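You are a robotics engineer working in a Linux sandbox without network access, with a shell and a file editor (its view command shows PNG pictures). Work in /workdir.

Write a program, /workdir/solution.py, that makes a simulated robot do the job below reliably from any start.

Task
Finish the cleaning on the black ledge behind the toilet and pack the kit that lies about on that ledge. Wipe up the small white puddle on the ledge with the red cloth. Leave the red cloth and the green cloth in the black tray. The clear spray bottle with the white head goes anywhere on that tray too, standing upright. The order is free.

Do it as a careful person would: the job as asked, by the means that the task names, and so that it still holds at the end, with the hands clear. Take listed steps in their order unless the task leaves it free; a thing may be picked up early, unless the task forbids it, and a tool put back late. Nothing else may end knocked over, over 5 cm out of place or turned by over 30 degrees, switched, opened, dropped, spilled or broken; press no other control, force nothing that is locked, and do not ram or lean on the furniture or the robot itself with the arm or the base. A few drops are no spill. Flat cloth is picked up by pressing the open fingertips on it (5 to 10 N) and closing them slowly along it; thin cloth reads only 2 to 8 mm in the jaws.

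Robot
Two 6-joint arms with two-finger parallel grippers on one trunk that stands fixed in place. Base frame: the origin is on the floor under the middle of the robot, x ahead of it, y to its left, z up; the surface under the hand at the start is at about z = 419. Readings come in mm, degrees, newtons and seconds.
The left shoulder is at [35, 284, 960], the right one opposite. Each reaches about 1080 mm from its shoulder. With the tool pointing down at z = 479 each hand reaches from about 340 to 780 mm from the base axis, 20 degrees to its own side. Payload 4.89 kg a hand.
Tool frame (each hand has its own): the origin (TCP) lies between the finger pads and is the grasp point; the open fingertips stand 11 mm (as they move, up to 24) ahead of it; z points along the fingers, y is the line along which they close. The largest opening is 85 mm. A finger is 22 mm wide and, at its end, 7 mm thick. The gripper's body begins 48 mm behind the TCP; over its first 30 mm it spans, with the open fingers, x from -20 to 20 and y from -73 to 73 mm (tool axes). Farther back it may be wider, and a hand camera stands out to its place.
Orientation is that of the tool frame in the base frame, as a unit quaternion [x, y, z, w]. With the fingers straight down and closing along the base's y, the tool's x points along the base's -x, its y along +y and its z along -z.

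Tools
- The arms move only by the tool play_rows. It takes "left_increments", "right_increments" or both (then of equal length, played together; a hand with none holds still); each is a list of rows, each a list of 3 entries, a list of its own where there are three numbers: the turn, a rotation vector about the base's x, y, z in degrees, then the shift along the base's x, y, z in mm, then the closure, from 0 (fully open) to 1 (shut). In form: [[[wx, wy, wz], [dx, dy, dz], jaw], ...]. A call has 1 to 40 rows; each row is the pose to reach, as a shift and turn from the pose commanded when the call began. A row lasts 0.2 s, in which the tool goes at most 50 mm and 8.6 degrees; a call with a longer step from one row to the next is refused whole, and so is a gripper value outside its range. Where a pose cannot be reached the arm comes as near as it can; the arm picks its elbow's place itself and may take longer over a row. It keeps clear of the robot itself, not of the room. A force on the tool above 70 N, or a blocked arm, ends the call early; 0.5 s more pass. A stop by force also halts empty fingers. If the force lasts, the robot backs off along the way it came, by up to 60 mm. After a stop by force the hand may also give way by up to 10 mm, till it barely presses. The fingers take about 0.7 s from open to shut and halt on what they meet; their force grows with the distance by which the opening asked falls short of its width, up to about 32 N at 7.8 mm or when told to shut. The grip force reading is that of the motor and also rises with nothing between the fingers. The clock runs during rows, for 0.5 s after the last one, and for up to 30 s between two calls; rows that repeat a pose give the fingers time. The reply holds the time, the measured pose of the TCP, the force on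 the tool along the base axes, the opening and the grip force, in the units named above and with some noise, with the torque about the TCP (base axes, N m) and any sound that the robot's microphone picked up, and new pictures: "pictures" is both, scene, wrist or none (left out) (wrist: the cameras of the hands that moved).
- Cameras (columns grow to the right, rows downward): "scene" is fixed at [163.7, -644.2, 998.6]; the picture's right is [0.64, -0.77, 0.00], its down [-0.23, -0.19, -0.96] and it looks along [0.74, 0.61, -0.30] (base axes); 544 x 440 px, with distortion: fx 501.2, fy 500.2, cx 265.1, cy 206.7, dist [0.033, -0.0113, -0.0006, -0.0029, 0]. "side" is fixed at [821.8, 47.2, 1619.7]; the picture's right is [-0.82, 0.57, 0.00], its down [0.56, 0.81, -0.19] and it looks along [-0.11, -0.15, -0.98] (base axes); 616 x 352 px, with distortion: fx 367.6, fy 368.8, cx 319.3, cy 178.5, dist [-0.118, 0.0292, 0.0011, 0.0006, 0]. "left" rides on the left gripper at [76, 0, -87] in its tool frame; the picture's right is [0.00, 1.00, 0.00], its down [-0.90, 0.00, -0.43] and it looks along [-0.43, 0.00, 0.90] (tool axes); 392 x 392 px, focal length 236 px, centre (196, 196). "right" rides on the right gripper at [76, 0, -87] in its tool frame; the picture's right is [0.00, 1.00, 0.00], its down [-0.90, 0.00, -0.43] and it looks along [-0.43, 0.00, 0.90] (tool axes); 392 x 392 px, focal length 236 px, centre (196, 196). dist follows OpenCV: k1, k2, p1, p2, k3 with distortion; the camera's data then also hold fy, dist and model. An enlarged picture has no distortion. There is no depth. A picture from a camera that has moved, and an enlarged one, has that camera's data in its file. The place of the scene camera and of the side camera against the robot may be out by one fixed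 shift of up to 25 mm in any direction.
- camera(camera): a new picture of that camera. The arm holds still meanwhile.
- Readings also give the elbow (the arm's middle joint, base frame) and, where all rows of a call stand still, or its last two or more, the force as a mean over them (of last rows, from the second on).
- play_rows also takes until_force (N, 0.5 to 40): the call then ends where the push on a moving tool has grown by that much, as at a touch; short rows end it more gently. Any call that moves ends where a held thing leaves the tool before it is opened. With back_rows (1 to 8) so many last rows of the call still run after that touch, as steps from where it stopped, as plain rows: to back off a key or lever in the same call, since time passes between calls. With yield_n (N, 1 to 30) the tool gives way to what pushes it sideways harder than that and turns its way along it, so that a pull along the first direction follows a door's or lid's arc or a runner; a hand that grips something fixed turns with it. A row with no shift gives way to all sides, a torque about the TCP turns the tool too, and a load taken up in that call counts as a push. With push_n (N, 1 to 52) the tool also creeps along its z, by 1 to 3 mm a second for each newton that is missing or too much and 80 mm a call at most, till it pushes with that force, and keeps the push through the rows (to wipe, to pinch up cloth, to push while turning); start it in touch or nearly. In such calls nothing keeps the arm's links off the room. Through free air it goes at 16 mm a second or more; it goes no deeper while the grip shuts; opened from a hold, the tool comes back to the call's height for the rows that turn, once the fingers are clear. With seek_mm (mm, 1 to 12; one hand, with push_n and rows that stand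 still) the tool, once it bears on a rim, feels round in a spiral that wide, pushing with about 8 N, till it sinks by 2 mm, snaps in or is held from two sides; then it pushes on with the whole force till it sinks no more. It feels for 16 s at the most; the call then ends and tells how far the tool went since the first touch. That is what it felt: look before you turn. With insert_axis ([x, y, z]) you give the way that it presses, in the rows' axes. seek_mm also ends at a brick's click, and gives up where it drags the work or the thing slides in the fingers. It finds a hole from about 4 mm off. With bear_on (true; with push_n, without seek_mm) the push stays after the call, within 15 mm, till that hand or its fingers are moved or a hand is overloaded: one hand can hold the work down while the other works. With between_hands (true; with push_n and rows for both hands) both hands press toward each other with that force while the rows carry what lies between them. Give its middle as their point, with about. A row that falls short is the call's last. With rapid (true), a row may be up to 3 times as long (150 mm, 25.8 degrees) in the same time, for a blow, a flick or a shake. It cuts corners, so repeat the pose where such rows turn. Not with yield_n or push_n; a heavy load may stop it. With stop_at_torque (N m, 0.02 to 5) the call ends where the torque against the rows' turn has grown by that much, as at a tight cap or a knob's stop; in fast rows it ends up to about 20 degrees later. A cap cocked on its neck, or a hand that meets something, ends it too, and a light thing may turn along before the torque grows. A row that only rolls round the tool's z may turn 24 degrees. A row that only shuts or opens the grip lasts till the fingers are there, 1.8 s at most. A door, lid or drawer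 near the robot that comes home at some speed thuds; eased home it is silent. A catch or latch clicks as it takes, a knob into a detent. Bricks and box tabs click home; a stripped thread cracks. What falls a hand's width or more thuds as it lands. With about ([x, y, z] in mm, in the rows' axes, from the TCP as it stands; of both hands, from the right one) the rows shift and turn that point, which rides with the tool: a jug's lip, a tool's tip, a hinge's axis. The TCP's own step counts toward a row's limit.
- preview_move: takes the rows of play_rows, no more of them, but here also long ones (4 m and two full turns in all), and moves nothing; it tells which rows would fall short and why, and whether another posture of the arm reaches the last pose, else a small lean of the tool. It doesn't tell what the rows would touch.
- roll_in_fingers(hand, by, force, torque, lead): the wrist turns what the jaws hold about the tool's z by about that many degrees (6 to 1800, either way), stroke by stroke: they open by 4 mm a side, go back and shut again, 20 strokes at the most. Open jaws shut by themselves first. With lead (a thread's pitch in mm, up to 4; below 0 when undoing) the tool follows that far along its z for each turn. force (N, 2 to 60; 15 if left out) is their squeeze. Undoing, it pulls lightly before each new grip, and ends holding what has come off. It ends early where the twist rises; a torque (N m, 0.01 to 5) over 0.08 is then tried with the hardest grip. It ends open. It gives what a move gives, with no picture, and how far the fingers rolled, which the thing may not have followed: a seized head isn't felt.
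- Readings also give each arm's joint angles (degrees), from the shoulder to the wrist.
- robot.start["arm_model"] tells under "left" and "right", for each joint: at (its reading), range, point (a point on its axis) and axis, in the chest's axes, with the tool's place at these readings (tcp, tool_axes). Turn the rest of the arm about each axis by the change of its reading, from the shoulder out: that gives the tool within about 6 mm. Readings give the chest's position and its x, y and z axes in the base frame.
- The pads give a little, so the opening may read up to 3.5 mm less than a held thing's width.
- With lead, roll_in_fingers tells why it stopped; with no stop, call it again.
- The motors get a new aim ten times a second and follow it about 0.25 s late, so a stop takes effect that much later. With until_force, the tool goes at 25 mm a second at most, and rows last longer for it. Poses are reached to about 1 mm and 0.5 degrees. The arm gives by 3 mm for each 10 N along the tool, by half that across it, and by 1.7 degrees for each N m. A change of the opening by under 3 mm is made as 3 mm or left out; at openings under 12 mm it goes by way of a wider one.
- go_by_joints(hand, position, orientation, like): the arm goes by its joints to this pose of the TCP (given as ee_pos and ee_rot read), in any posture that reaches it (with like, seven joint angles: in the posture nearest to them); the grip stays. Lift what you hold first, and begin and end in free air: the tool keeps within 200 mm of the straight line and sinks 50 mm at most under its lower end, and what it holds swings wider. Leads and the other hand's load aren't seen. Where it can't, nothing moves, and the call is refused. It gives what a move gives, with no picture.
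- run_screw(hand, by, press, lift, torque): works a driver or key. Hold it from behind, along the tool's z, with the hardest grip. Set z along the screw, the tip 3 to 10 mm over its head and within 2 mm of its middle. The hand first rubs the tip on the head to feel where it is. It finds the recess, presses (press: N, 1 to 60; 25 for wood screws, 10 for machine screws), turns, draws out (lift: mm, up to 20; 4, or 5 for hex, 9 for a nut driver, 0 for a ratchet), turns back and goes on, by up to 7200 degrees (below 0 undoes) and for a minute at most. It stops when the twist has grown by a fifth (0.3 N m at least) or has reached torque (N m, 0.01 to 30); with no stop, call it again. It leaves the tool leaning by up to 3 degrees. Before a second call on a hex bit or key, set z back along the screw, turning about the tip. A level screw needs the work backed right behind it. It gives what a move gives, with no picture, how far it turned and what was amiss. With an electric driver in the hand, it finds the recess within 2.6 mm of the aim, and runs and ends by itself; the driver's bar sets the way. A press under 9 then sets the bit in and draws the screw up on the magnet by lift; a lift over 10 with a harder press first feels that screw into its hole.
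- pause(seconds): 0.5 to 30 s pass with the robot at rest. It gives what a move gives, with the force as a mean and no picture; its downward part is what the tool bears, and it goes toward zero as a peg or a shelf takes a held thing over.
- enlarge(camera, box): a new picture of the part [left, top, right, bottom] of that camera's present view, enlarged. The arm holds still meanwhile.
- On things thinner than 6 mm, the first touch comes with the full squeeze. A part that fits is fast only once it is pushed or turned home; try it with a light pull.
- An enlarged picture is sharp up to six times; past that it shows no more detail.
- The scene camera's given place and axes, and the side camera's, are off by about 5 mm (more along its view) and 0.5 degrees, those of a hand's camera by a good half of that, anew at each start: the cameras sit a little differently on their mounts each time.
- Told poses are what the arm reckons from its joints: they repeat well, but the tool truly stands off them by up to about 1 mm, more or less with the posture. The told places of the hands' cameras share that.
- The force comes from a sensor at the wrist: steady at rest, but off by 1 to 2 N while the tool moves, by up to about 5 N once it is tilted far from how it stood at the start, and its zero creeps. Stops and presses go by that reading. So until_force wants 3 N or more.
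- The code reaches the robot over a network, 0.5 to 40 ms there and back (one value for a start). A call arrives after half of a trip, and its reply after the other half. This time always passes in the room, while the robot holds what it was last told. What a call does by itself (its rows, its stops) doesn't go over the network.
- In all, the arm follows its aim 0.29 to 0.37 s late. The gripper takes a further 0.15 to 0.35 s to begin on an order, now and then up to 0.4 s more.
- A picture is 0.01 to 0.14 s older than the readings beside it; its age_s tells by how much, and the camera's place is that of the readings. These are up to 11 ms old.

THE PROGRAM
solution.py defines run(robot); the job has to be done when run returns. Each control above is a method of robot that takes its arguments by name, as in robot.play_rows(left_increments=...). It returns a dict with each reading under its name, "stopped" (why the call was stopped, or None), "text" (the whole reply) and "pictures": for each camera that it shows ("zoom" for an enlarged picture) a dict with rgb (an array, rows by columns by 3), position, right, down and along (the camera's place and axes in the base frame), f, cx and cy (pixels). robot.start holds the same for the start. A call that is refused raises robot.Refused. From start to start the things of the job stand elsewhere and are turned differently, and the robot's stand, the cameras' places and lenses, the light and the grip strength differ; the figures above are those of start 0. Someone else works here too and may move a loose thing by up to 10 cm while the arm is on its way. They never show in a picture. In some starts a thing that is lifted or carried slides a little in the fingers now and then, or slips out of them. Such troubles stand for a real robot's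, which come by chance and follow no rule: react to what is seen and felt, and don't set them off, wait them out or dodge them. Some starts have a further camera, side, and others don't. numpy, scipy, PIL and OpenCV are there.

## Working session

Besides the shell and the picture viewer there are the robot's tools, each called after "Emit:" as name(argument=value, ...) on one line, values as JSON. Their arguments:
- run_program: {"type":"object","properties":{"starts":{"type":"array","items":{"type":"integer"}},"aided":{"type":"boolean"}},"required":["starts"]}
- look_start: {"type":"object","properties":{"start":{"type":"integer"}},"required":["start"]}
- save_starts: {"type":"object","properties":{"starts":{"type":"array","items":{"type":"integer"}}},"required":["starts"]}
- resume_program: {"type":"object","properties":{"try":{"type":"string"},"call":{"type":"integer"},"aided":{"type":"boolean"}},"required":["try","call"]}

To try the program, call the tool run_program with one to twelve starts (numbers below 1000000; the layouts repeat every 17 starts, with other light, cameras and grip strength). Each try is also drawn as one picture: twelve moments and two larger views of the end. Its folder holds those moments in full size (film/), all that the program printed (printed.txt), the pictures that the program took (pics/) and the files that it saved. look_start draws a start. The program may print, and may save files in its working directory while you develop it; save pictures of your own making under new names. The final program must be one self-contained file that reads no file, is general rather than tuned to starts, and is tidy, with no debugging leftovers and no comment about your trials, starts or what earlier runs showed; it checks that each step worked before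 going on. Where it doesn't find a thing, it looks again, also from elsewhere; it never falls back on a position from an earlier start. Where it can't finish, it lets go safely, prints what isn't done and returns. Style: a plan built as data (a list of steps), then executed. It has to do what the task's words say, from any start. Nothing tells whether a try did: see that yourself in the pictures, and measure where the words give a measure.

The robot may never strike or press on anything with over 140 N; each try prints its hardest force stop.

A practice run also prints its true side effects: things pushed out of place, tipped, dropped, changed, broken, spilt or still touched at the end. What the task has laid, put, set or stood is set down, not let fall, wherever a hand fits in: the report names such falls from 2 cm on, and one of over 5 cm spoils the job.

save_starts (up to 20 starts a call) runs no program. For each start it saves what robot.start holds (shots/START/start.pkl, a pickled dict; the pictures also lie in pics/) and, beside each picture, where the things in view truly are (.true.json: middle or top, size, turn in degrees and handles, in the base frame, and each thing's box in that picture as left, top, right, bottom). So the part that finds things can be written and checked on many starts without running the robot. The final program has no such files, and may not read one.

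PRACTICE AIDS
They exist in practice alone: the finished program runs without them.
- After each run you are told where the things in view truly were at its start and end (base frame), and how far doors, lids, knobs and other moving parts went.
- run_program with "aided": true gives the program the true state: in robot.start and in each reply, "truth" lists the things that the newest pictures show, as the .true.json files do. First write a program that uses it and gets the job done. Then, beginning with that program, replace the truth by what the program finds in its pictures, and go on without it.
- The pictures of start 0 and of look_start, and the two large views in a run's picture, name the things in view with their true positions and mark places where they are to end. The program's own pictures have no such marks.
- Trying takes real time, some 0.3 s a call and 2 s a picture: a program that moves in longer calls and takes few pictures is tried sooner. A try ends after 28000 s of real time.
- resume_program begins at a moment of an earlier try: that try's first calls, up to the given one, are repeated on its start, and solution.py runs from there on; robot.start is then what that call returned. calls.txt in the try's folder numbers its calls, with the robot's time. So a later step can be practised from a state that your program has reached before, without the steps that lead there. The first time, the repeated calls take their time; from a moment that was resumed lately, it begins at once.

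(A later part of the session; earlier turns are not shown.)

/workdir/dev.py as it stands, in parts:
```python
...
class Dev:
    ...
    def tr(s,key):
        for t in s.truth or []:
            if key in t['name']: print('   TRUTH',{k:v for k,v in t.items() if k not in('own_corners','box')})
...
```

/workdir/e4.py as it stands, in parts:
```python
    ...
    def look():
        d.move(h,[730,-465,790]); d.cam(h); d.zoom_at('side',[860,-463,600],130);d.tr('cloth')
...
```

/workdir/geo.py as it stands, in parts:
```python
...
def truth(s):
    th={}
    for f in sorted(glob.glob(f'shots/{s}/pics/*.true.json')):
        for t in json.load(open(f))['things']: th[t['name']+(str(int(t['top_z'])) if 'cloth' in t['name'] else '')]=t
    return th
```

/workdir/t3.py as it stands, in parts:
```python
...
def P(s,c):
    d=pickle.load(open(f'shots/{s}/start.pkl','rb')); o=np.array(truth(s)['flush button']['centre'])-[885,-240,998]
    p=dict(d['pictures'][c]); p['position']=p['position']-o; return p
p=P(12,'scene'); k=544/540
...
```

Emit:
run_program(starts=[18,19,21,22,23,24,25,26,27,28,31,32], aided=true)

```text
start 18: the program ran to its end; ended at 17 s after 15 calls; force stops 0; side effects: none; picture: runs/007_start18/film.png
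truly, at the start (base frame, mm): cleaning cloth middle [910.0, -241.0, 595.0], its own corners [[837.0, -189.0, 591.0], [836.0, -201.0, 591.0], [836.0, -199.0, 595.0], [842.0, -189.0, 596.0]], 27% lying open; tray middle [864.0, 159.0, 597.0], turned -98.0 degrees; cleaning cloth middle [914.0, -463.0, 598.0], its own corners [[859.0, -363.0, 591.0], [857.0, -378.0, 596.0], [842.0, -377.0, 599.0], [867.0, -367.0, 605.0]], 28% lying open; plain spray bottle middle [920.0, -335.0, 671.0], turned -90.0 degrees; hand spray middle [768.0, 152.0, 445.0], turned -90.0 degrees; hand spray trigger middle [810.0, 152.0, 465.0], turned to -0.0 degrees (shut 0.0, open 10.0); plain spray head middle [920.0, -329.0, 695.0], turned -90.0 degrees; plain spray trigger middle [920.0, -310.0, 763.0], turned to -0.0 degrees (shut 0.0, open 22.0)
truly, at the end (base frame, mm): cleaning cloth middle [910.0, -241.0, 595.0], its own corners [[837.0, -189.0, 591.0], [836.0, -201.0, 591.0], [836.0, -199.0, 595.0], [842.0, -189.0, 596.0]], 27% lying open; tray middle [864.0, 159.0, 597.0], turned -98.0 degrees; cleaning cloth middle [914.0, -463.0, 598.0], its own corners [[859.0, -363.0, 591.0], [857.0, -378.0, 596.0], [842.0, -377.0, 599.0], [867.0, -367.0, 605.0]], 28% lying open; plain spray bottle middle [920.0, -335.0, 671.0], turned -90.0 degrees; plain spray head middle [920.0, -329.0, 695.0], turned -90.0 degrees; plain spray trigger middle [920.0, -310.0, 763.0], turned to -0.0 degrees (shut 0.0, open 22.0); flush button middle [935.0, -240.0, 998.0], slid to -0.0 (shut 0.0, open 12.0); toilet lid middle [550.0, -227.0, 412.0], turned to -0.0 degrees (shut 0.0, open 99.0)
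truly, parts that move: hand spray trigger turns from 0 (shut) to 10 (open) degrees: -0 at the start, -0 to -0 on the way, -0 at the end; plain spray trigger turns from 0 (shut) to 22 (open) degrees: -0 at the start, -0 to -0 on the way, -0 at the end; flush button slides from 0 (shut) to 12 (open) mm: -0 at the start, -0 to -0 on the way, -0 at the end; toilet lid turns from 0 (shut) to 99 (open) degrees: -0 at the start, -0 to -0 on the way, -0 at the end

start 19: the program ran to its end; ended at 16 s after 15 calls; force stops 0; side effects: none; picture: runs/007_start19/film.png
truly, at the start (base frame, mm): cleaning cloth middle [810.0, -191.0, 595.0], its own corners [[737.0, -140.0, 591.0], [736.0, -151.0, 591.0], [736.0, -149.0, 595.0], [742.0, -140.0, 596.0]], 27% lying open; tray middle [769.0, 242.0, 597.0], turned 79.0 degrees; cleaning cloth middle [814.0, -413.0, 598.0], its own corners [[759.0, -313.0, 591.0], [757.0, -329.0, 596.0], [742.0, -327.0, 599.0], [767.0, -317.0, 605.0]], 28% lying open; plain spray bottle middle [820.0, -285.0, 671.0], turned -90.0 degrees; flush button middle [835.0, -190.0, 998.0], slid to -0.0 (shut 0.0, open 12.0); plain spray head middle [820.0, -279.0, 695.0], turned -90.0 degrees; plain spray trigger middle [820.0, -260.0, 763.0], turned to -0.0 degrees (shut 0.0, open 22.0)
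truly, at the end (base frame, mm): cleaning cloth middle [810.0, -191.0, 595.0], its own corners [[737.0, -140.0, 591.0], [736.0, -151.0, 591.0], [736.0, -149.0, 595.0], [742.0, -140.0, 596.0]], 27% lying open; tray middle [769.0, 242.0, 597.0], turned 79.0 degrees; cleaning cloth middle [814.0, -413.0, 598.0], its own corners [[759.0, -313.0, 591.0], [757.0, -329.0, 596.0], [742.0, -327.0, 599.0], [767.0, -317.0, 605.0]], 28% lying open; plain spray bottle middle [820.0, -285.0, 671.0], turned -90.0 degrees; plain spray head middle [820.0, -279.0, 695.0], turned -90.0 degrees; plain spray trigger middle [820.0, -260.0, 763.0], turned to -0.0 degrees (shut 0.0, open 22.0); flush button middle [835.0, -190.0, 998.0], slid to -0.0 (shut 0.0, open 12.0); hand spray middle [668.0, 202.0, 445.0], turned -90.0 degrees; hand spray trigger middle [710.0, 202.0, 465.0], turned to -0.0 degrees (shut 0.0, open 10.0); toilet lid middle [450.0, -177.0, 412.0], turned to -0.0 degrees (shut 0.0, open 99.0)
truly, parts that move: flush button slides from 0 (shut) to 12 (open) mm: -0 at the start, -0 to -0 on the way, -0 at the end; plain spray trigger turns from 0 (shut) to 22 (open) degrees: -0 at the start, -0 to -0 on the way, -0 at the end; hand spray trigger turns from 0 (shut) to 10 (open) degrees: -0 at the start, -0 to -0 on the way, -0 at the end; toilet lid turns from 0 (shut) to 99 (open) degrees: -0 at the start, -0 to -0 on the way, -0 at the end

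start 21: the program ran to its end; ended at 15 s after 15 calls; force stops 0; side effects: none; picture: runs/007_start21/film.png
truly, at the start (base frame, mm): cleaning cloth middle [910.0, -141.0, 595.0], its own corners [[837.0, -90.0, 591.0], [836.0, -101.0, 591.0], [836.0, -99.0, 595.0], [842.0, -90.0, 596.0]], 27% lying open; tray middle [869.0, 223.0, 597.0], turned -103.0 degrees; cleaning cloth middle [914.0, -363.0, 598.0], its own corners [[859.0, -263.0, 591.0], [857.0, -279.0, 596.0], [842.0, -277.0, 599.0], [867.0, -267.0, 605.0]], 28% lying open; plain spray bottle middle [920.0, -235.0, 671.0], turned -90.0 degrees; plain spray head middle [920.0, -229.0, 695.0], turned -90.0 degrees; plain spray trigger middle [920.0, -210.0, 763.0], turned to -0.0 degrees (shut 0.0, open 22.0); flush button middle [935.0, -140.0, 998.0], slid to -0.0 (shut 0.0, open 12.0)
truly, at the end (base frame, mm): cleaning cloth middle [910.0, -141.0, 595.0], its own corners [[837.0, -90.0, 591.0], [836.0, -101.0, 591.0], [836.0, -99.0, 595.0], [842.0, -90.0, 596.0]], 27% lying open; tray middle [869.0, 223.0, 597.0], turned -103.0 degrees; cleaning cloth middle [914.0, -363.0, 598.0], its own corners [[859.0, -263.0, 591.0], [857.0, -279.0, 596.0], [842.0, -277.0, 599.0], [867.0, -267.0, 605.0]], 28% lying open; plain spray bottle middle [920.0, -235.0, 671.0], turned -90.0 degrees; plain spray head middle [920.0, -229.0, 695.0], turned -90.0 degrees; plain spray trigger middle [920.0, -210.0, 763.0], turned to -0.0 degrees (shut 0.0, open 22.0); flush button middle [935.0, -140.0, 998.0], slid to -0.0 (shut 0.0, open 12.0); hand spray middle [768.0, 252.0, 445.0], turned -90.0 degrees; hand spray trigger middle [810.0, 252.0, 465.0], turned to -0.0 degrees (shut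 0.0, open 10.0); toilet lid middle [550.0, -127.0, 412.0], turned to -0.0 degrees (shut 0.0, open 99.0)
truly, parts that move: plain spray trigger turns from 0 (shut) to 22 (open) degrees: -0 at the start, -0 to -0 on the way, -0 at the end; flush button slides from 0 (shut) to 12 (open) mm: -0 at the start, -0 to -0 on the way, -0 at the end; hand spray trigger turns from 0 (shut) to 10 (open) degrees: -0 at the start, -0 to -0 on the way, -0 at the end; toilet lid turns from 0 (shut) to 99 (open) degrees: -0 at the start, -0 to -0 on the way, -0 at the end

start 22: the program ran to its end; ended at 15 s after 15 calls; force stops 0; side effects: none; picture: runs/007_start22/film.png
truly, at the start (base frame, mm): cleaning cloth middle [810.0, -191.0, 595.0], its own corners [[737.0, -140.0, 591.0], [736.0, -151.0, 591.0], [736.0, -149.0, 595.0], [742.0, -140.0, 596.0]], 27% lying open; tray middle [775.0, 221.0, 597.0], turned -101.0 degrees; cleaning cloth middle [814.0, -413.0, 598.0], its own corners [[759.0, -313.0, 591.0], [757.0, -329.0, 596.0], [742.0, -327.0, 599.0], [767.0, -317.0, 605.0]], 28% lying open; plain spray bottle middle [820.0, -285.0, 671.0], turned -90.0 degrees; plain spray head middle [820.0, -279.0, 695.0], turned -90.0 degrees; plain spray trigger middle [820.0, -260.0, 763.0], turned to -0.0 degrees (shut 0.0, open 22.0); flush button middle [835.0, -190.0, 998.0], slid to -0.0 (shut 0.0, open 12.0); hand spray trigger middle [710.0, 202.0, 465.0], turned to -0.0 degrees (shut 0.0, open 10.0); hand spray middle [668.0, 202.0, 445.0], turned -90.0 degrees
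truly, at the end (base frame, mm): cleaning cloth middle [810.0, -191.0, 595.0], its own corners [[737.0, -140.0, 591.0], [736.0, -151.0, 591.0], [736.0, -149.0, 595.0], [742.0, -140.0, 596.0]], 27% lying open; tray middle [775.0, 221.0, 597.0], turned -101.0 degrees; cleaning cloth middle [814.0, -413.0, 598.0], its own corners [[759.0, -313.0, 591.0], [757.0, -329.0, 596.0], [742.0, -327.0, 599.0], [767.0, -317.0, 605.0]], 28% lying open; plain spray bottle middle [820.0, -285.0, 671.0], turned -90.0 degrees; plain spray head middle [820.0, -279.0, 695.0], turned -90.0 degrees; plain spray trigger middle [820.0, -260.0, 763.0], turned to -0.0 degrees (shut 0.0, open 22.0); flush button middle [835.0, -190.0, 998.0], slid to -0.0 (shut 0.0, open 12.0); hand spray middle [668.0, 202.0, 445.0], turned -90.0 degrees; toilet lid middle [450.0, -177.0, 412.0], turned to -0.0 degrees (shut 0.0, open 99.0)
truly, parts that move: plain spray trigger turns from 0 (shut) to 22 (open) degrees: -0 at the start, -0 to -0 on the way, -0 at the end; flush button slides from 0 (shut) to 12 (open) mm: -0 at the start, -0 to -0 on the way, -0 at the end; hand spray trigger turns from 0 (shut) to 10 (open) degrees: -0 at the start, -0 to -0 on the way, -0 at the end; toilet lid turns from 0 (shut) to 99 (open) degrees: -0 at the start, -0 to -0 on the way, -0 at the end

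start 23: the program ran to its end; ended at 16 s after 15 calls; force stops 0; side effects: none; picture: runs/007_start23/film.png
truly, at the start (base frame, mm): cleaning cloth middle [960.0, -141.0, 595.0], its own corners [[887.0, -90.0, 591.0], [886.0, -101.0, 591.0], [886.0, -99.0, 595.0], [892.0, -90.0, 596.0]], 27% lying open; tray middle [921.0, 206.0, 597.0], turned 179.0 degrees; cleaning cloth middle [964.0, -363.0, 598.0], its own corners [[909.0, -263.0, 591.0], [907.0, -279.0, 596.0], [892.0, -277.0, 599.0], [917.0, -267.0, 605.0]], 28% lying open; plain spray bottle middle [970.0, -235.0, 671.0], turned -90.0 degrees; hand spray middle [818.0, 252.0, 445.0], turned -90.0 degrees; plain spray head middle [970.0, -229.0, 695.0], turned -90.0 degrees
truly, at the end (base frame, mm): cleaning cloth middle [960.0, -141.0, 595.0], its own corners [[887.0, -90.0, 591.0], [886.0, -101.0, 591.0], [886.0, -99.0, 595.0], [892.0, -90.0, 596.0]], 27% lying open; tray middle [921.0, 206.0, 597.0], turned 179.0 degrees; cleaning cloth middle [964.0, -363.0, 598.0], its own corners [[909.0, -263.0, 591.0], [907.0, -279.0, 596.0], [892.0, -277.0, 599.0], [917.0, -267.0, 605.0]], 28% lying open; plain spray bottle middle [970.0, -235.0, 671.0], turned -90.0 degrees; plain spray head middle [970.0, -229.0, 695.0], turned -90.0 degrees; plain spray trigger middle [970.0, -210.0, 763.0], turned to -0.0 degrees (shut 0.0, open 22.0); flush button middle [985.0, -140.0, 998.0], slid to -0.0 (shut 0.0, open 12.0); toilet lid middle [600.0, -127.0, 412.0], turned to -0.0 degrees (shut 0.0, open 99.0); hand spray middle [818.0, 252.0, 445.0], turned -90.0 degrees
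truly, parts that move: plain spray trigger turns from 0 (shut) to 22 (open) degrees: -0 at the start, -0 to -0 on the way, -0 at the end; flush button slides from 0 (shut) to 12 (open) mm: -0 at the start, -0 to -0 on the way, -0 at the end; hand spray trigger turns from 0 (shut) to 10 (open) degrees: -0 at the start, -0 to -0 on the way, -0 at the end; toilet lid turns from 0 (shut) to 99 (open) degrees: -0 at the start, -0 to -0 on the way, -0 at the end

start 24: the program ran to its end; ended at 16 s after 15 calls; force stops 0; side effects: none; picture: runs/007_start24/film.png
truly, at the start (base frame, mm): cleaning cloth middle [910.0, -241.0, 595.0], its own corners [[837.0, -189.0, 591.0], [836.0, -201.0, 591.0], [836.0, -199.0, 595.0], [842.0, -189.0, 596.0]], 27% lying open; tray middle [892.0, 117.0, 597.0], turned -90.0 degrees; cleaning cloth middle [914.0, -463.0, 598.0], its own corners [[859.0, -363.0, 591.0], [857.0, -378.0, 596.0], [842.0, -377.0, 599.0], [867.0, -367.0, 605.0]], 28% lying open; plain spray bottle middle [920.0, -335.0, 671.0], turned -90.0 degrees; plain spray head middle [920.0, -329.0, 695.0], turned -90.0 degrees; plain spray trigger middle [920.0, -310.0, 763.0], turned to -0.0 degrees (shut 0.0, open 22.0); flush button middle [935.0, -240.0, 998.0], slid to -0.0 (shut 0.0, open 12.0)
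truly, at the end (base frame, mm): cleaning cloth middle [910.0, -241.0, 595.0], its own corners [[837.0, -189.0, 591.0], [836.0, -201.0, 591.0], [836.0, -199.0, 595.0], [842.0, -189.0, 596.0]], 27% lying open; tray middle [892.0, 117.0, 597.0], turned -90.0 degrees; cleaning cloth middle [914.0, -463.0, 598.0], its own corners [[859.0, -363.0, 591.0], [857.0, -378.0, 596.0], [842.0, -377.0, 599.0], [867.0, -367.0, 605.0]], 28% lying open; plain spray bottle middle [920.0, -335.0, 671.0], turned -90.0 degrees; plain spray head middle [920.0, -329.0, 695.0], turned -90.0 degrees; plain spray trigger middle [920.0, -310.0, 763.0], turned to -0.0 degrees (shut 0.0, open 22.0); flush button middle [935.0, -240.0, 998.0], slid to -0.0 (shut 0.0, open 12.0); toilet lid middle [550.0, -227.0, 412.0], turned to -0.0 degrees (shut 0.0, open 99.0); hand spray middle [768.0, 152.0, 445.0], turned -90.0 degrees
truly, parts that move: plain spray trigger turns from 0 (shut) to 22 (open) degrees: -0 at the start, -0 to -0 on the way, -0 at the end; flush button slides from 0 (shut) to 12 (open) mm: -0 at the start, -0 to -0 on the way, -0 at the end; toilet lid turns from 0 (shut) to 99 (open) degrees: -0 at the start, -0 to -0 on the way, -0 at the end; hand spray trigger turns from 0 (shut) to 10 (open) degrees: -0 at the start, -0 to -0 on the way, -0 at the end

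start 25: the program ran to its end; ended at 17 s after 15 calls; force stops 0; side effects: none; picture: runs/007_start25/film.png
truly, at the start (base frame, mm): cleaning cloth middle [910.0, -241.0, 595.0], its own corners [[837.0, -189.0, 591.0], [836.0, -201.0, 591.0], [836.0, -199.0, 595.0], [842.0, -189.0, 596.0]], 27% lying open; tray middle [885.0, 105.0, 597.0], turned -94.0 degrees; cleaning cloth middle [914.0, -463.0, 598.0], its own corners [[859.0, -363.0, 591.0], [857.0, -378.0, 596.0], [842.0, -377.0, 599.0], [867.0, -367.0, 605.0]], 28% lying open; plain spray bottle middle [920.0, -335.0, 671.0], turned -90.0 degrees; plain spray head middle [920.0, -329.0, 695.0], turned -90.0 degrees; plain spray trigger middle [920.0, -310.0, 763.0], turned to -0.0 degrees (shut 0.0, open 22.0); flush button middle [935.0, -240.0, 998.0], slid to -0.0 (shut 0.0, open 12.0)
truly, at the end (base frame, mm): cleaning cloth middle [910.0, -241.0, 595.0], its own corners [[837.0, -189.0, 591.0], [836.0, -201.0, 591.0], [836.0, -199.0, 595.0], [842.0, -189.0, 596.0]], 27% lying open; tray middle [885.0, 105.0, 597.0], turned -94.0 degrees; cleaning cloth middle [914.0, -463.0, 598.0], its own corners [[859.0, -363.0, 591.0], [857.0, -378.0, 596.0], [842.0, -377.0, 599.0], [867.0, -367.0, 605.0]], 28% lying open; plain spray bottle middle [920.0, -335.0, 671.0], turned -90.0 degrees; plain spray head middle [920.0, -329.0, 695.0], turned -90.0 degrees; plain spray trigger middle [920.0, -310.0, 763.0], turned to -0.0 degrees (shut 0.0, open 22.0); flush button middle [935.0, -240.0, 998.0], slid to -0.0 (shut 0.0, open 12.0); toilet lid middle [550.0, -227.0, 412.0], turned to -0.0 degrees (shut 0.0, open 99.0); hand spray middle [768.0, 152.0, 445.0], turned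 -90.0 degrees
truly, parts that move: plain spray trigger turns from 0 (shut) to 22 (open) degrees: -0 at the start, -0 to -0 on the way, -0 at the end; flush button slides from 0 (shut) to 12 (open) mm: -0 at the start, -0 to -0 on the way, -0 at the end; toilet lid turns from 0 (shut) to 99 (open) degrees: -0 at the start, -0 to -0 on the way, -0 at the end; hand spray trigger turns from 0 (shut) to 10 (open) degrees: -0 at the start, -0 to -0 on the way, -0 at the end; toilet seat turns from 0 (shut) to 97 (open) degrees: -0 at the start, -0 to -0 on the way, -0 at the end

start 26: the program ran to its end; ended at 17 s after 15 calls; force stops 0; side effects: none; picture: runs/007_start26/film.png
truly, at the start (base frame, mm): cleaning cloth middle [860.0, -191.0, 595.0], its own corners [[787.0, -140.0, 591.0], [786.0, -151.0, 591.0], [786.0, -149.0, 595.0], [792.0, -140.0, 596.0]], 27% lying open; tray middle [816.0, 199.0, 597.0], turned -106.0 degrees; cleaning cloth middle [864.0, -413.0, 598.0], its own corners [[809.0, -313.0, 591.0], [807.0, -329.0, 596.0], [792.0, -327.0, 599.0], [817.0, -317.0, 605.0]], 28% lying open; plain spray bottle middle [870.0, -285.0, 671.0], turned -90.0 degrees; plain spray head middle [870.0, -279.0, 695.0], turned -90.0 degrees; plain spray trigger middle [870.0, -260.0, 763.0], turned to -0.0 degrees (shut 0.0, open 22.0); flush button middle [885.0, -190.0, 998.0], slid to -0.0 (shut 0.0, open 12.0)
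truly, at the end (base frame, mm): cleaning cloth middle [860.0, -191.0, 595.0], its own corners [[787.0, -140.0, 591.0], [786.0, -151.0, 591.0], [786.0, -149.0, 595.0], [792.0, -140.0, 596.0]], 27% lying open; tray middle [816.0, 199.0, 597.0], turned -106.0 degrees; cleaning cloth middle [864.0, -413.0, 598.0], its own corners [[809.0, -313.0, 591.0], [807.0, -329.0, 596.0], [792.0, -327.0, 599.0], [817.0, -317.0, 605.0]], 28% lying open; plain spray bottle middle [870.0, -285.0, 671.0], turned -90.0 degrees; plain spray head middle [870.0, -279.0, 695.0], turned -90.0 degrees; plain spray trigger middle [870.0, -260.0, 763.0], turned to -0.0 degrees (shut 0.0, open 22.0); flush button middle [885.0, -190.0, 998.0], slid to -0.0 (shut 0.0, open 12.0); hand spray middle [718.0, 202.0, 445.0], turned -90.0 degrees; hand spray trigger middle [760.0, 202.0, 465.0], turned to -0.0 degrees (shut 0.0, open 10.0); toilet lid middle [500.0, -177.0, 412.0], turned to -0.0 degrees (shut 0.0, open 99.0)
truly, parts that move: plain spray trigger turns from 0 (shut) to 22 (open) degrees: -0 at the start, -0 to -0 on the way, -0 at the end; flush button slides from 0 (shut) to 12 (open) mm: -0 at the start, -0 to -0 on the way, -0 at the end; hand spray trigger turns from 0 (shut) to 10 (open) degrees: -0 at the start, -0 to -0 on the way, -0 at the end; toilet lid turns from 0 (shut) to 99 (open) degrees: -0 at the start, -0 to -0 on the way, -0 at the end

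start 27: the program ran to its end; ended at 17 s after 15 calls; force stops 0; side effects: none; picture: runs/007_start27/film.png
truly, at the start (base frame, mm): cleaning cloth middle [910.0, -191.0, 595.0], its own corners [[837.0, -140.0, 591.0], [836.0, -151.0, 591.0], [836.0, -149.0, 595.0], [842.0, -140.0, 596.0]], 27% lying open; tray middle [882.0, 170.0, 597.0], turned -97.0 degrees; cleaning cloth middle [914.0, -413.0, 598.0], its own corners [[859.0, -313.0, 591.0], [857.0, -329.0, 596.0], [842.0, -327.0, 599.0], [867.0, -317.0, 605.0]], 28% lying open; plain spray bottle middle [920.0, -285.0, 671.0], turned -90.0 degrees; plain spray head middle [920.0, -279.0, 695.0], turned -90.0 degrees; plain spray trigger middle [920.0, -260.0, 763.0], turned to -0.0 degrees (shut 0.0, open 22.0); flush button middle [935.0, -190.0, 998.0], slid to -0.0 (shut 0.0, open 12.0); hand spray middle [768.0, 202.0, 445.0], turned -90.0 degrees
truly, at the end (base frame, mm): cleaning cloth middle [910.0, -191.0, 595.0], its own corners [[837.0, -140.0, 591.0], [836.0, -151.0, 591.0], [836.0, -149.0, 595.0], [842.0, -140.0, 596.0]], 27% lying open; tray middle [882.0, 170.0, 597.0], turned -97.0 degrees; cleaning cloth middle [914.0, -413.0, 598.0], its own corners [[859.0, -313.0, 591.0], [857.0, -329.0, 596.0], [842.0, -327.0, 599.0], [867.0, -317.0, 605.0]], 28% lying open; plain spray bottle middle [920.0, -285.0, 671.0], turned -90.0 degrees; plain spray head middle [920.0, -279.0, 695.0], turned -90.0 degrees; plain spray trigger middle [920.0, -260.0, 763.0], turned to -0.0 degrees (shut 0.0, open 22.0); flush button middle [935.0, -190.0, 998.0], slid to -0.0 (shut 0.0, open 12.0); hand spray middle [768.0, 202.0, 445.0], turned -90.0 degrees; hand spray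 trigger middle [810.0, 202.0, 465.0], turned to -0.0 degrees (shut 0.0, open 10.0); toilet lid middle [550.0, -177.0, 412.0], turned to -0.0 degrees (shut 0.0, open 99.0)
truly, parts that move: plain spray trigger turns from 0 (shut) to 22 (open) degrees: -0 at the start, -0 to -0 on the way, -0 at the end; flush button slides from 0 (shut) to 12 (open) mm: -0 at the start, -0 to -0 on the way, -0 at the end; hand spray trigger turns from 0 (shut) to 10 (open) degrees: -0 at the start, -0 to -0 on the way, -0 at the end; toilet lid turns from 0 (shut) to 99 (open) degrees: -0 at the start, -0 to -0 on the way, -0 at the end

start 28: the program ran to its end; ended at 14 s after 15 calls; force stops 0; side effects: none; picture: runs/007_start28/film.png
truly, at the start (base frame, mm): cleaning cloth middle [910.0, -141.0, 595.0], its own corners [[837.0, -89.0, 591.0], [836.0, -101.0, 591.0], [836.0, -99.0, 595.0], [842.0, -89.0, 596.0]], 27% lying open; tray middle [879.0, 224.0, 597.0], turned 96.0 degrees; cleaning cloth middle [914.0, -363.0, 598.0], its own corners [[859.0, -263.0, 591.0], [857.0, -278.0, 596.0], [842.0, -277.0, 599.0], [867.0, -267.0, 605.0]], 28% lying open; plain spray bottle middle [920.0, -235.0, 671.0], turned -90.0 degrees; plain spray head middle [920.0, -229.0, 695.0], turned -90.0 degrees; plain spray trigger middle [920.0, -210.0, 763.0], turned to -0.0 degrees (shut 0.0, open 22.0); flush button middle [935.0, -140.0, 998.0], slid to -0.0 (shut 0.0, open 12.0); squeegee middle [690.0, -760.0, 812.0], turned -2.0 degrees
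truly, at the end (base frame, mm): cleaning cloth middle [910.0, -141.0, 595.0], its own corners [[837.0, -89.0, 591.0], [836.0, -101.0, 591.0], [836.0, -99.0, 595.0], [842.0, -89.0, 596.0]], 27% lying open; tray middle [879.0, 224.0, 597.0], turned 96.0 degrees; cleaning cloth middle [914.0, -363.0, 598.0], its own corners [[859.0, -263.0, 591.0], [857.0, -278.0, 596.0], [842.0, -277.0, 599.0], [867.0, -267.0, 605.0]], 28% lying open; plain spray bottle middle [920.0, -235.0, 671.0], turned -90.0 degrees; plain spray head middle [920.0, -229.0, 695.0], turned -90.0 degrees; plain spray trigger middle [920.0, -210.0, 763.0], turned to -0.0 degrees (shut 0.0, open 22.0); flush button middle [935.0, -140.0, 998.0], slid to -0.0 (shut 0.0, open 12.0); hand spray middle [768.0, 252.0, 445.0], turned -90.0 degrees; toilet lid middle [550.0, -127.0, 412.0], turned to -0.0 degrees (shut 0.0, open 99.0)
truly, parts that move: plain spray trigger turns from 0 (shut) to 22 (open) degrees: -0 at the start, -0 to -0 on the way, -0 at the end; flush button slides from 0 (shut) to 12 (open) mm: -0 at the start, -0 to -0 on the way, -0 at the end; hand spray trigger turns from 0 (shut) to 10 (open) degrees: -0 at the start, -0 to -0 on the way, -0 at the end; toilet lid turns from 0 (shut) to 99 (open) degrees: -0 at the start, -0 to -0 on the way, -0 at the end

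start 31: the program ran to its end; ended at 17 s after 15 calls; force stops 0; side effects: none; picture: runs/007_start31/film.png
truly, at the start (base frame, mm): cleaning cloth middle [960.0, -191.0, 595.0], its own corners [[887.0, -140.0, 591.0], [886.0, -151.0, 591.0], [886.0, -149.0, 595.0], [892.0, -140.0, 596.0]], 27% lying open; tray middle [923.0, 169.0, 597.0], turned 97.0 degrees; cleaning cloth middle [964.0, -413.0, 598.0], its own corners [[909.0, -313.0, 591.0], [907.0, -329.0, 596.0], [892.0, -327.0, 599.0], [917.0, -317.0, 605.0]], 28% lying open; plain spray bottle middle [970.0, -285.0, 671.0], turned -90.0 degrees; plain spray head middle [970.0, -279.0, 695.0], turned -90.0 degrees; plain spray trigger middle [970.0, -260.0, 763.0], turned to -0.0 degrees (shut 0.0, open 22.0); hand spray middle [818.0, 202.0, 445.0], turned -90.0 degrees; hand spray trigger middle [860.0, 202.0, 465.0], turned to -0.0 degrees (shut 0.0, open 10.0); flush button middle [985.0, -190.0, 998.0], slid to -0.0 (shut 0.0, open 12.0)
truly, at the end (base frame, mm): cleaning cloth middle [960.0, -191.0, 595.0], its own corners [[887.0, -140.0, 591.0], [886.0, -151.0, 591.0], [886.0, -149.0, 595.0], [892.0, -140.0, 596.0]], 27% lying open; tray middle [923.0, 169.0, 597.0], turned 97.0 degrees; cleaning cloth middle [964.0, -413.0, 598.0], its own corners [[909.0, -313.0, 591.0], [907.0, -329.0, 596.0], [892.0, -327.0, 599.0], [917.0, -317.0, 605.0]], 28% lying open; plain spray bottle middle [970.0, -285.0, 671.0], turned -90.0 degrees; plain spray head middle [970.0, -279.0, 695.0], turned -90.0 degrees; plain spray trigger middle [970.0, -260.0, 763.0], turned to -0.0 degrees (shut 0.0, open 22.0); flush button middle [985.0, -190.0, 998.0], slid to -0.0 (shut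 0.0, open 12.0); toilet lid middle [600.0, -177.0, 412.0], turned to -0.0 degrees (shut 0.0, open 99.0)
truly, parts that move: plain spray trigger turns from 0 (shut) to 22 (open) degrees: -0 at the start, -0 to -0 on the way, -0 at the end; hand spray trigger turns from 0 (shut) to 10 (open) degrees: -0 at the start, -0 to -0 on the way, -0 at the end; flush button slides from 0 (shut) to 12 (open) mm: -0 at the start, -0 to -0 on the way, -0 at the end; toilet lid turns from 0 (shut) to 99 (open) degrees: -0 at the start, -0 to -0 on the way, -0 at the end

start 32: the program ran to its end; ended at 16 s after 15 calls; force stops 0; side effects: none; picture: runs/007_start32/film.png
truly, at the start (base frame, mm): cleaning cloth middle [860.0, -241.0, 595.0], its own corners [[787.0, -189.0, 591.0], [786.0, -201.0, 591.0], [786.0, -199.0, 595.0], [792.0, -189.0, 596.0]], 27% lying open; tray middle [843.0, 109.0, 597.0], turned 90.0 degrees; cleaning cloth middle [864.0, -463.0, 598.0], its own corners [[809.0, -363.0, 591.0], [807.0, -378.0, 596.0], [792.0, -377.0, 599.0], [817.0, -367.0, 605.0]], 28% lying open; plain spray bottle middle [870.0, -335.0, 671.0], turned -90.0 degrees; plain spray head middle [870.0, -329.0, 695.0], turned -90.0 degrees; plain spray trigger middle [870.0, -310.0, 763.0], turned to -0.0 degrees (shut 0.0, open 22.0); flush button middle [885.0, -240.0, 998.0], slid to -0.0 (shut 0.0, open 12.0); squeegee middle [640.0, -860.0, 812.0], turned -2.0 degrees
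truly, at the end (base frame, mm): cleaning cloth middle [860.0, -241.0, 595.0], its own corners [[787.0, -189.0, 591.0], [786.0, -201.0, 591.0], [786.0, -199.0, 595.0], [792.0, -189.0, 596.0]], 27% lying open; tray middle [843.0, 109.0, 597.0], turned 90.0 degrees; cleaning cloth middle [864.0, -463.0, 598.0], its own corners [[809.0, -363.0, 591.0], [807.0, -378.0, 596.0], [792.0, -377.0, 599.0], [817.0, -367.0, 605.0]], 28% lying open; plain spray bottle middle [870.0, -335.0, 671.0], turned -90.0 degrees; plain spray head middle [870.0, -329.0, 695.0], turned -90.0 degrees; plain spray trigger middle [870.0, -310.0, 763.0], turned to -0.0 degrees (shut 0.0, open 22.0); flush button middle [885.0, -240.0, 998.0], slid to -0.0 (shut 0.0, open 12.0); hand spray middle [718.0, 152.0, 445.0], turned -90.0 degrees; hand spray trigger middle [760.0, 152.0, 465.0], turned to -0.0 degrees (shut 0.0, open 10.0); toilet lid middle [500.0, -227.0, 412.0], turned to -0.0 degrees (shut 0.0, open 99.0)
truly, parts that move: plain spray trigger turns from 0 (shut) to 22 (open) degrees: -0 at the start, -0 to -0 on the way, -0 at the end; flush button slides from 0 (shut) to 12 (open) mm: -0 at the start, -0 to -0 on the way, -0 at the end; hand spray trigger turns from 0 (shut) to 10 (open) degrees: -0 at the start, -0 to -0 on the way, -0 at the end; toilet lid turns from 0 (shut) to 99 (open) degrees: -0 at the start, -0 to -0 on the way, -0 at the end
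```

```bash
mkdir -p /workdir/src; cd /workdir; cat > src/a_head.py <<'E'
"""Wipe up the puddle on the ledge and pack both cloths and the spray bottle into the tray.

Lengths are in mm and angles in degrees, in the base frame. The robot faces the wall, so the
ledge runs along y. All places are measured with the hand cameras; only sizes are given here.
"""
from collections import namedtuple
from dataclasses import dataclass, replace
from itertools import product

import cv2
import numpy as np
from scipy.spatial.transform import Rotation

LEDGE_DEPTH, LEDGE_LENGTH, LEDGE_THICKNESS = 170.0, 805.0, 25.0
TRAY_HALF = np.array([127.5, 102.5])
TRAY_CORNER, TRAY_HEIGHT, TRAY_FLOOR, TRAY_SLOPE = 24.0, 16.0, 4.0, 14.0
BOTTLE_RADIUS, BOTTLE_HEIGHT, HEAD_REACH = 23.5, 205.0, 39.0
CLOTH_THICKNESS = 12.0
UP = np.array([0.0, 0.0, 1.0])


class Setback(Exception):
    """An attempt did not work out; the step can be tried again after a new look."""


def heading(yaw):
    """The level unit vector at this angle from x, and the one to its left."""
    c, s = np.cos(np.radians(yaw)), np.sin(np.radians(yaw))
    return np.array([c, s]), np.array([-s, c])


def at_height(xy, z):
    xy = np.asarray(xy, float)
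    return np.concatenate([xy, np.broadcast_to(z, xy.shape[:-1])[..., None]], axis=-1)


def grid(*axes):
    """All combinations of the axes' values, one to a row."""
    return np.stack(np.meshgrid(*axes, indexing="ij"), axis=-1).reshape(-1, len(axes))


@dataclass(frozen=True)
class Ledge:
    top: float
    wall: float
    right: float

    @property
    def front(self):
        return self.wall - LEDGE_DEPTH

    @property
    def left(self):
        return self.right + LEDGE_LENGTH

    def inset(self, xy):
        """How far inside the ledge's outline the points lie."""
        x, y = xy[..., 0], xy[..., 1]
        return np.min([x - self.front, self.wall - x, y - self.right, self.left - y], axis=0)


@dataclass(frozen=True)
class Tray:
    centre: np.ndarray
    yaw: float

    def inset(self, xy):
        """How far inside the rim the points lie."""
        local = np.abs((xy[..., :2] - self.centre) @ np.array(heading(self.yaw)).T)
        over = local - (TRAY_HALF - TRAY_CORNER)
        return TRAY_CORNER - np.linalg.norm(np.maximum(over, 0), axis=-1) - np.minimum(over.max(axis=-1), 0)


@dataclass(frozen=True)
class Patch:
    """A cloth or a puddle, as points that cover it evenly when seen from above."""
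    points: np.ndarray

    @property
    def centre(self):
        return self.points.mean(axis=0)

    def half_size(self, yaw):
        local = (self.points - self.centre) @ np.array(heading(yaw)).T
        return np.ptp(np.percentile(local, [1, 99], axis=0), axis=0) / 2

    def distance(self, xy):
        some = self.points[::max(1, len(self.points) // 400)]
        return np.linalg.norm(xy[..., None, :2] - some, axis=-1).min(axis=-1)

E
cat > src/b_vision.py <<'E'

# ---------------------------------------------------------------- seeing

class View:
    """One picture of a hand camera, sampled at points of the room."""

    def __init__(self, picture):
        self.eye = np.asarray(picture["position"], float)
        self.axes = np.array([picture["right"], picture["down"], picture["along"]], float)
        self.f, self.middle = picture["f"], np.array([picture["cx"], picture["cy"]]) - 0.5
        self.rgb = cv2.GaussianBlur(picture["rgb"].astype(np.float32), (0, 0), 0.7)
        # In the weakest channel the ledge, the tray and both cloths are dark.
        self.pale = np.log(self.rgb.min(axis=2) + 8)

    def sample(self, image, points):
        """The image's values at the points; NaN where they are out of view."""
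        local = (points - self.eye) @ self.axes.T
        pixel = self.middle + self.f * local[..., :2] / np.maximum(local[..., 2:], 1e-3)
        flat = np.clip(pixel, -9, 9999).astype(np.float32).reshape(-1, 2)
        padded = np.pad(flat, ((0, -len(flat) % 1024), (0, 0))).reshape(-1, 1024, 2)
        values = cv2.remap(image, padded, None, cv2.INTER_LINEAR, borderValue=np.nan)
        return values.ravel()[:len(flat)].reshape(points.shape[:-1])

    def onto(self, points, z):
        """Where the lines of sight through the points meet the level z."""
        rays = points - self.eye
        return self.eye + rays * ((z - self.eye[2]) / rays[..., 2:])

    def through(self, pixel):
        return self.eye + np.append((pixel - self.middle) / self.f, 1) @ self.axes

    def colour_mask(self, colour):
        red, green, blue = np.moveaxis(self.rgb, 2, 0)
        if colour == "red":
            mask = red > 2.0 * np.maximum(green, blue) + 8
        else:
            mask = green > 1.5 * np.maximum(red, blue) + 5
        return cv2.morphologyEx(mask.astype(np.float32), cv2.MORPH_OPEN, np.ones((3, 3)))


def blobs(mask):
    """The connected parts of a mask, largest first."""
    count, labels, stats, _ = cv2.connectedComponentsWithStats(mask.astype(np.uint8))
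    return [labels == i for i in sorted(range(1, count), key=lambda i: -stats[i, cv2.CC_STAT_AREA])]


def plan_grid(x_range, y_range, step):
    return np.stack(np.meshgrid(np.arange(*x_range, step), np.arange(*y_range, step), indexing="ij"), axis=-1)


def triangulate(views, points):
    """The point where the views' lines of sight through their points meet, and by how much they miss."""
    rays = [(p - v.eye) / np.linalg.norm(p - v.eye) for v, p in zip(views, points)]
    across = [np.eye(3) - np.outer(ray, ray) for ray in rays]
    point = np.linalg.solve(sum(across), sum(a @ v.eye for a, v in zip(across, views)))
    return point, max(np.linalg.norm(a @ (point - v.eye)) for a, v in zip(across, views))


def find_wall(view, top, x_range, y_range):
    """The x at which the dark ledge meets the pale wall."""
    plan = plan_grid(x_range, y_range, 1.0)[:, ::4]
    pale = view.sample(view.pale, at_height(plan, top))
    rise = np.nan_to_num(np.clip(pale[8:] - pale[:-8], 0, 2)) ** 2
    return plan[4 + rise.sum(axis=1).argmax(), 0, 0]


def find_ledge(views):
    """The ledge, from two views of one camera that both show the red cloth and the puddle."""
    sights = []
    for view in views:
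        parts = blobs(view.colour_mask("red"))
        if not parts or parts[0].sum() < 100:
            return None
        sights.append(view.through(np.argwhere(parts[0]).mean(axis=0)[::-1]))
    cloth, miss = triangulate(views, sights)
    if miss > 15:
        return None
    x, y, top = cloth - CLOTH_THICKNESS * UP
    near = (x, x + LEDGE_DEPTH), (y - 200, y + 300)
    ledge = Ledge(top, find_wall(views[0], top, *near), y - LEDGE_LENGTH / 2)
    puddles = [find_puddle(view, ledge) for view in views]
    if all(puddles):
        point, miss = triangulate(views, [at_height(p.centre, top) for p in puddles])
        if miss < 4 and abs(point[2] - top) < 25:
            top = point[2]
    wall = find_wall(views[0], top, *near)
    plan = plan_grid((wall - LEDGE_DEPTH, wall - LEDGE_DEPTH / 2), (y - LEDGE_LENGTH, y), 2.0)
    along = np.median(views[0].sample(views[0].pale, at_height(plan, top)), axis=0)
    dark = along < np.median(along[-60:]) + 0.45
    ends = np.flatnonzero(np.convolve(~dark, np.ones(20), "valid") == 20)
    if not len(ends) or np.isnan(along[ends[-1] + 10]):
        return None
    return Ledge(top, wall, plan[0, ends[-1] + 20, 1])


def find_puddle(view, ledge, smallest=300):
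    """White liquid with black ledge all round it; smallest is its least area in square mm."""
    plan = plan_grid((ledge.front + 4, ledge.wall - 6), (ledge.right, ledge.left), 1.0)
    pale = view.sample(view.pale, at_height(plan, ledge.top))
    if np.isnan(pale).all():
        return None
    black = np.nanmedian(pale)
    for part in blobs(pale > black + 1.0):
        if part.sum() < smallest:
            break
        wide, wider = (cv2.dilate(part.astype(np.uint8), np.ones((k, k))) > 0 for k in (13, 25))
        if not part[-1].any() and np.mean(pale[wider & ~wide] < black + 0.7) > 0.85:
            return Patch(plan[part])
    return None


def find_cloth(view, ledge, colour):
    """The cloth of this colour on the ledge or the tray, and whether all of it is in view."""
    plan = plan_grid((ledge.front - 160, ledge.wall + 15), (ledge.right - 60, ledge.left + 160), 2.0)
    seen = view.sample(view.colour_mask(colour), at_height(plan, ledge.top + CLOTH_THICKNESS))
    parts = blobs(cv2.morphologyEx((seen > 0.5).astype(np.uint8), cv2.MORPH_CLOSE, np.ones((5, 5))))
    if not parts or parts[0].sum() < 400:
        return None, False
    fringe = cv2.dilate(parts[0].astype(np.uint8), np.ones((5, 5))) > 0
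    return Patch(plan[parts[0]]), np.isnan(seen[fringe]).sum() < 30


def tray_outline():
    """Evenly spaced points of the rim in the tray's own axes, with their outward normals."""
    inner = TRAY_HALF - TRAY_CORNER
    points, normals = [], []
    for quarter, signs in enumerate([(1, 1), (-1, 1), (-1, -1), (1, -1)]):
        corner = inner * signs
        for angle in 90 * quarter + np.arange(0, 90, 18):
            points.append(corner + TRAY_CORNER * heading(angle)[0])
            normals.append(heading(angle)[0])
        normal, way = heading(90 * quarter + 90)
        for run in np.arange(0, 2 * inner[quarter % 2], 9):
            points.append(corner + TRAY_CORNER * normal + run * way)
            normals.append(normal)
    return np.array(points), np.array(normals)


def tray_scores(view, ledge, poses, reach):
    """How well the rim shows at each pose (x, y, yaw). It shows best where it juts over the ledge."""
    points, normals = tray_outline()
    turn = np.array(heading(poses[:, 2])).transpose(2, 0, 1)
    rim, out = poses[:, None, :2] + points @ turn, normals @ turn
    z = ledge.top + TRAY_HEIGHT - 1
    step = np.nan_to_num(view.sample(view.pale, at_height(rim + reach * out, z))
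                         - view.sample(view.pale, at_height(rim - reach * out, z)))
    inner = at_height(rim - reach * out, z)
    free = ((view.onto(inner, ledge.top - LEDGE_THICKNESS)[..., 0] < ledge.front - 6)
            | (view.onto(inner, ledge.top)[..., 0] > ledge.wall + 6))
    return np.where(free, np.clip(step, -0.3, 0.8), 0.25 * np.minimum(np.abs(step), 0.4)).sum(axis=1)


def find_tray(view, ledge):
    """The tray, by fitting its outline from coarse to fine."""
    span = np.arange(max(ledge.right, view.eye[1] - 330), min(ledge.left + 10, view.eye[1] + 420), 10)
    poses = grid(np.arange(ledge.front, ledge.wall - TRAY_HALF[1] + 16, 8), span, np.arange(0, 180, 6))
    for reach, keep, shift, turn in [(8, 12, 4, 2), (4, 3, 1.5, 0.7), (2.5, 1, 0.5, 0.25)]:
        best = poses[np.argsort(-tray_scores(view, ledge, poses, reach))[:keep]]
        around = grid(*[np.arange(-2, 3) * s for s in (shift, shift, turn)])
        poses = (best[:, None] + around).reshape(-1, 3)
    scores = tray_scores(view, ledge, poses, 2.5)
    x, y, yaw = poses[scores.argmax()]
    return Tray(np.array([x, y]), yaw) if scores.max() > 10 else None


def bottle_scores(view, feet):
    """How well an upright bottle shows on each of the feet: white collar, clear sides, round foot."""
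    toward = view.eye[:2] - feet[:, :2]
    distance = np.linalg.norm(toward, axis=1, keepdims=True)
    near = at_height(toward / distance, 0)[:, None]
    side = np.cross(UP, near)
    blur = np.maximum(1.8, 1.5 * distance / view.f)[:, None]

    def pale(radius, angles, heights):
        angle, height = grid(np.radians(angles), heights).T[:, None, :, None]
        return view.sample(view.pale, feet[:, None] + radius * (np.cos(angle) * near + np.sin(angle) * side)
                           + height * UP)

    def edge(radius, angles, heights):
        return np.nan_to_num(pale(radius - blur, angles, heights) - pale(radius + blur, angles, heights))

    arc = np.arange(-45, 46, 15)
    collar_sides = np.clip(edge(15, [-90, 90], [152, 156, 160]) / 0.2, -1, 1).reshape(-1, 2, 3).mean(axis=2)
    collar_foot = np.clip(np.nan_to_num(pale(15, arc, [152]) - pale(15, arc, [143])) / 0.3, -1, 1)
    flanks = np.minimum(np.abs(edge(BOTTLE_RADIUS, [-90, 90], np.arange(15, 120, 12))) / 0.15, 1)
    foot = np.clip(edge(BOTTLE_RADIUS - 1, np.arange(-70, 71, 14), [3]) / 0.6, -1, 1)
    return (collar_sides.min(axis=1) + collar_foot.mean(axis=1) + flanks.mean(axis=1) + foot.mean(axis=1)) / 4


def find_bottle(views, ledge, tray, near=None):
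    """The foot of the bottle, if it stands upright on the ledge or the tray."""
    def feet(xy):
        return at_height(xy, ledge.top + TRAY_FLOOR * (tray.inset(xy) > 0))

    def scores(xy):
        return np.mean([bottle_scores(view, feet(xy)) for view in views], axis=0)

    span = (ledge.right, ledge.left + 100) if near is None else (near[1] - 130, near[1] + 130)
    places = grid(np.arange(ledge.front, ledge.wall - 15, 4), np.arange(*span, 2.5))
    best = places[np.argsort(-scores(places))[:8]]
    places = (best[:, None] + grid(np.arange(-5, 5.1, 1), np.arange(-3, 3.1, 0.5))).reshape(-1, 2)
    fit = scores(places)
    find_bottle.score = fit.max()
    return feet(places[fit > fit.max() - 0.02].mean(axis=0)) if fit.max() > 0.5 else None

E
cat > tv.py <<'E'
import glob,pickle,time,sys
exec(open('src/a_head.py').read()+open('src/b_vision.py').read())
np.set_printoptions(precision=1,suppress=True,linewidth=200)
def V(r,n): return View(pickle.load(open(glob.glob(f'{r}/p*_{n}.pkl')[0],'rb'))[0])
mode=sys.argv[1]
for r in sorted(glob.glob('runs/00[67]_*')):
    o,T=pickle.load(open(r+'/truth.pkl','rb')); L=Ledge(589,942+o[0],-560+o[1]); tr=Tray(np.array(T['tray']['centre'][:2]),T['tray']['yaw'])
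    out=[r[-2:]]; t=time.time()
    if mode=='ledge':
        for pair in(('right_survey','right_red'),('right_survey','left_survey')):
            l=find_ledge([V(r,n) for n in pair]); out.append(l and np.array([l.top-589,l.wall-L.wall,l.right-L.right]))
        for n in('right_red','left_tray','right_survey'): out.append(round(find_wall(V(r,n),589,(L.wall-40,L.wall+40),(L.right,L.left))-L.wall))
        for n in('right_red','right_survey','left_survey'):
            p=find_puddle(V(r,n),L); out.append(p and (p.centre-o[:2],len(p.points)))
    if mode=='tray':
        for n in('left_tray','left_survey','right_tray'):
            v=V(r,n); f=find_tray(v,L); out.append(f and np.r_[f.centre-tr.centre,(f.yaw-tr.yaw+90)%180-90,tray_scores(v,L,np.array([[*f.centre,f.yaw]]),2.5)])
        v=V(r,'right_green'); f=find_tray(v,L); out.append(f and tray_scores(v,L,np.array([[*f.centre,f.yaw]]),2.5))
    if mode=='bottle':
        b=np.array([870,-335])+o[:2]
        for ns in(['right_survey'],['right_botA'],['right_botB'],['right_botA','right_botB'],['right_red'],['left_tray'],['right_tray']):
            f=find_bottle([V(r,n) for n in ns],L,tr); out.append(f'{None if f is None else f[:2]-b} {find_bottle.score:.2f}')
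    if mode=='cloth':
        for n,c,ref in(('right_red','red',(860,-241)),('right_survey','red',(860,-241)),('right_green','green',(864,-463)),('right_survey','green',(864,-463))):
            p,w=find_cloth(V(r,n),L,c); out.append(np.r_[p.centre-ref-o[:2],p.half_size(0),w])
    print(*out,f'{time.time()-t:.1f}s')
E
python3 tv.py ledge; python3 tv.py tray;
```

```text
17 [ 1.5 -0.6  0.9 40.7] [ 0.5  0.  -0.3 15.7] [-4.  -6.8  2.1 26.7] [14.] 1.7s
20 [ 2.   4.4  1.  47.1] [ 4.   5.3  0.9 22.5] [-1.5  2.3  0.7 45.7] [17.8] 1.8s
30 [-2.   1.1 -1.  35.1] [-3.   2.7 -0.6 16.5] [ 2.   0.  -0.8 34.3] [16.7] 1.5s
33 [-1.5 -2.8  0.7 32.7] [-12.5 -12.9   0.5  12. ] [ 1.5  4.5  0.8 32.1] [24.9] 2.1s
18 [ 3.5  5.9  0.  32.1] [ 2.   9.   0.5 17. ] [ 2.   2.5  0.9 32.4] [19.1] 1.5s
19 [ 3.5  1.8  0.  30.7] [ 2.   2.7  1.2 28.8] [-1.5  3.4 -0.9 29.4] [14.5] 1.6s
21 [-3.   0.2 -0.1 36.2] [-3.   0.8  0.9 18.5] [-1.   3.4  0.2 31.2] [16.8] 1.8s
22 [ 2.5  0.2  1.  35.5] [ 3.5  0.5  1.5 31.7] [ 1.  -1.7  0.8 30.8] [19.8] 1.9s
23 [-1.5 -2.3  0.8 51. ] [-1.  -2.6  0.4 23. ] [ 4.   4.7  0.3 46.2] [26.8] 1.6s
24 [-1.  -0.5  0.4 45. ] [-2.   3.1  0.  17.5] [-2.5 -0.3  0.2 34.6] [19.9] 1.6s
25 [ 0.5  0.1  0.2 38. ] [ 0.5  0.  -0.7 14.6] [-1.5  0.4  2.5 27.6] [18.9] 1.5s
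26 [ 3.  -1.8 -0.2 36.1] [ 4.5 -1.7  0.  25.3] [ 3.  -2.1 -0.2 36.3] [15.7] 1.8s
27 [ 0.  -2.1 -0.3 36.2] [-1.5  0.1 -0.1 19. ] [-1.   0.1  1.2 30.9] [19.3] 1.9s
28 [ 3.  -0.5 -0.7 37.3] [ 4.   1.4  0.8 19.1] [ 1.  -7.3  1.  26.6] [16.6] 1.8s
31 [ 2.   0.3 -0.4 31.5] [-6.   1.   0.7 11.3] [-3.   2.4 -0.3 32.2] [13.3] 1.9s
32 [-2.   0.6 -0.7 46.5] [-4.5 -0.4 -0.2 19.1] [-2.5  3.6  0.  46.2] [14.] 1.6sTraceback (most recent call last):
  File "/workdir/tv.py", line 11, in <module>
    l=find_ledge([V(r,n) for n in pair]); out.append(l and np.array([l.top-589,l.wall-L.wall,l.right-L.right]))
  File "<string>", line 183, in find_ledge
IndexError: index 403 is out of bounds for axis 1 with size 403
```

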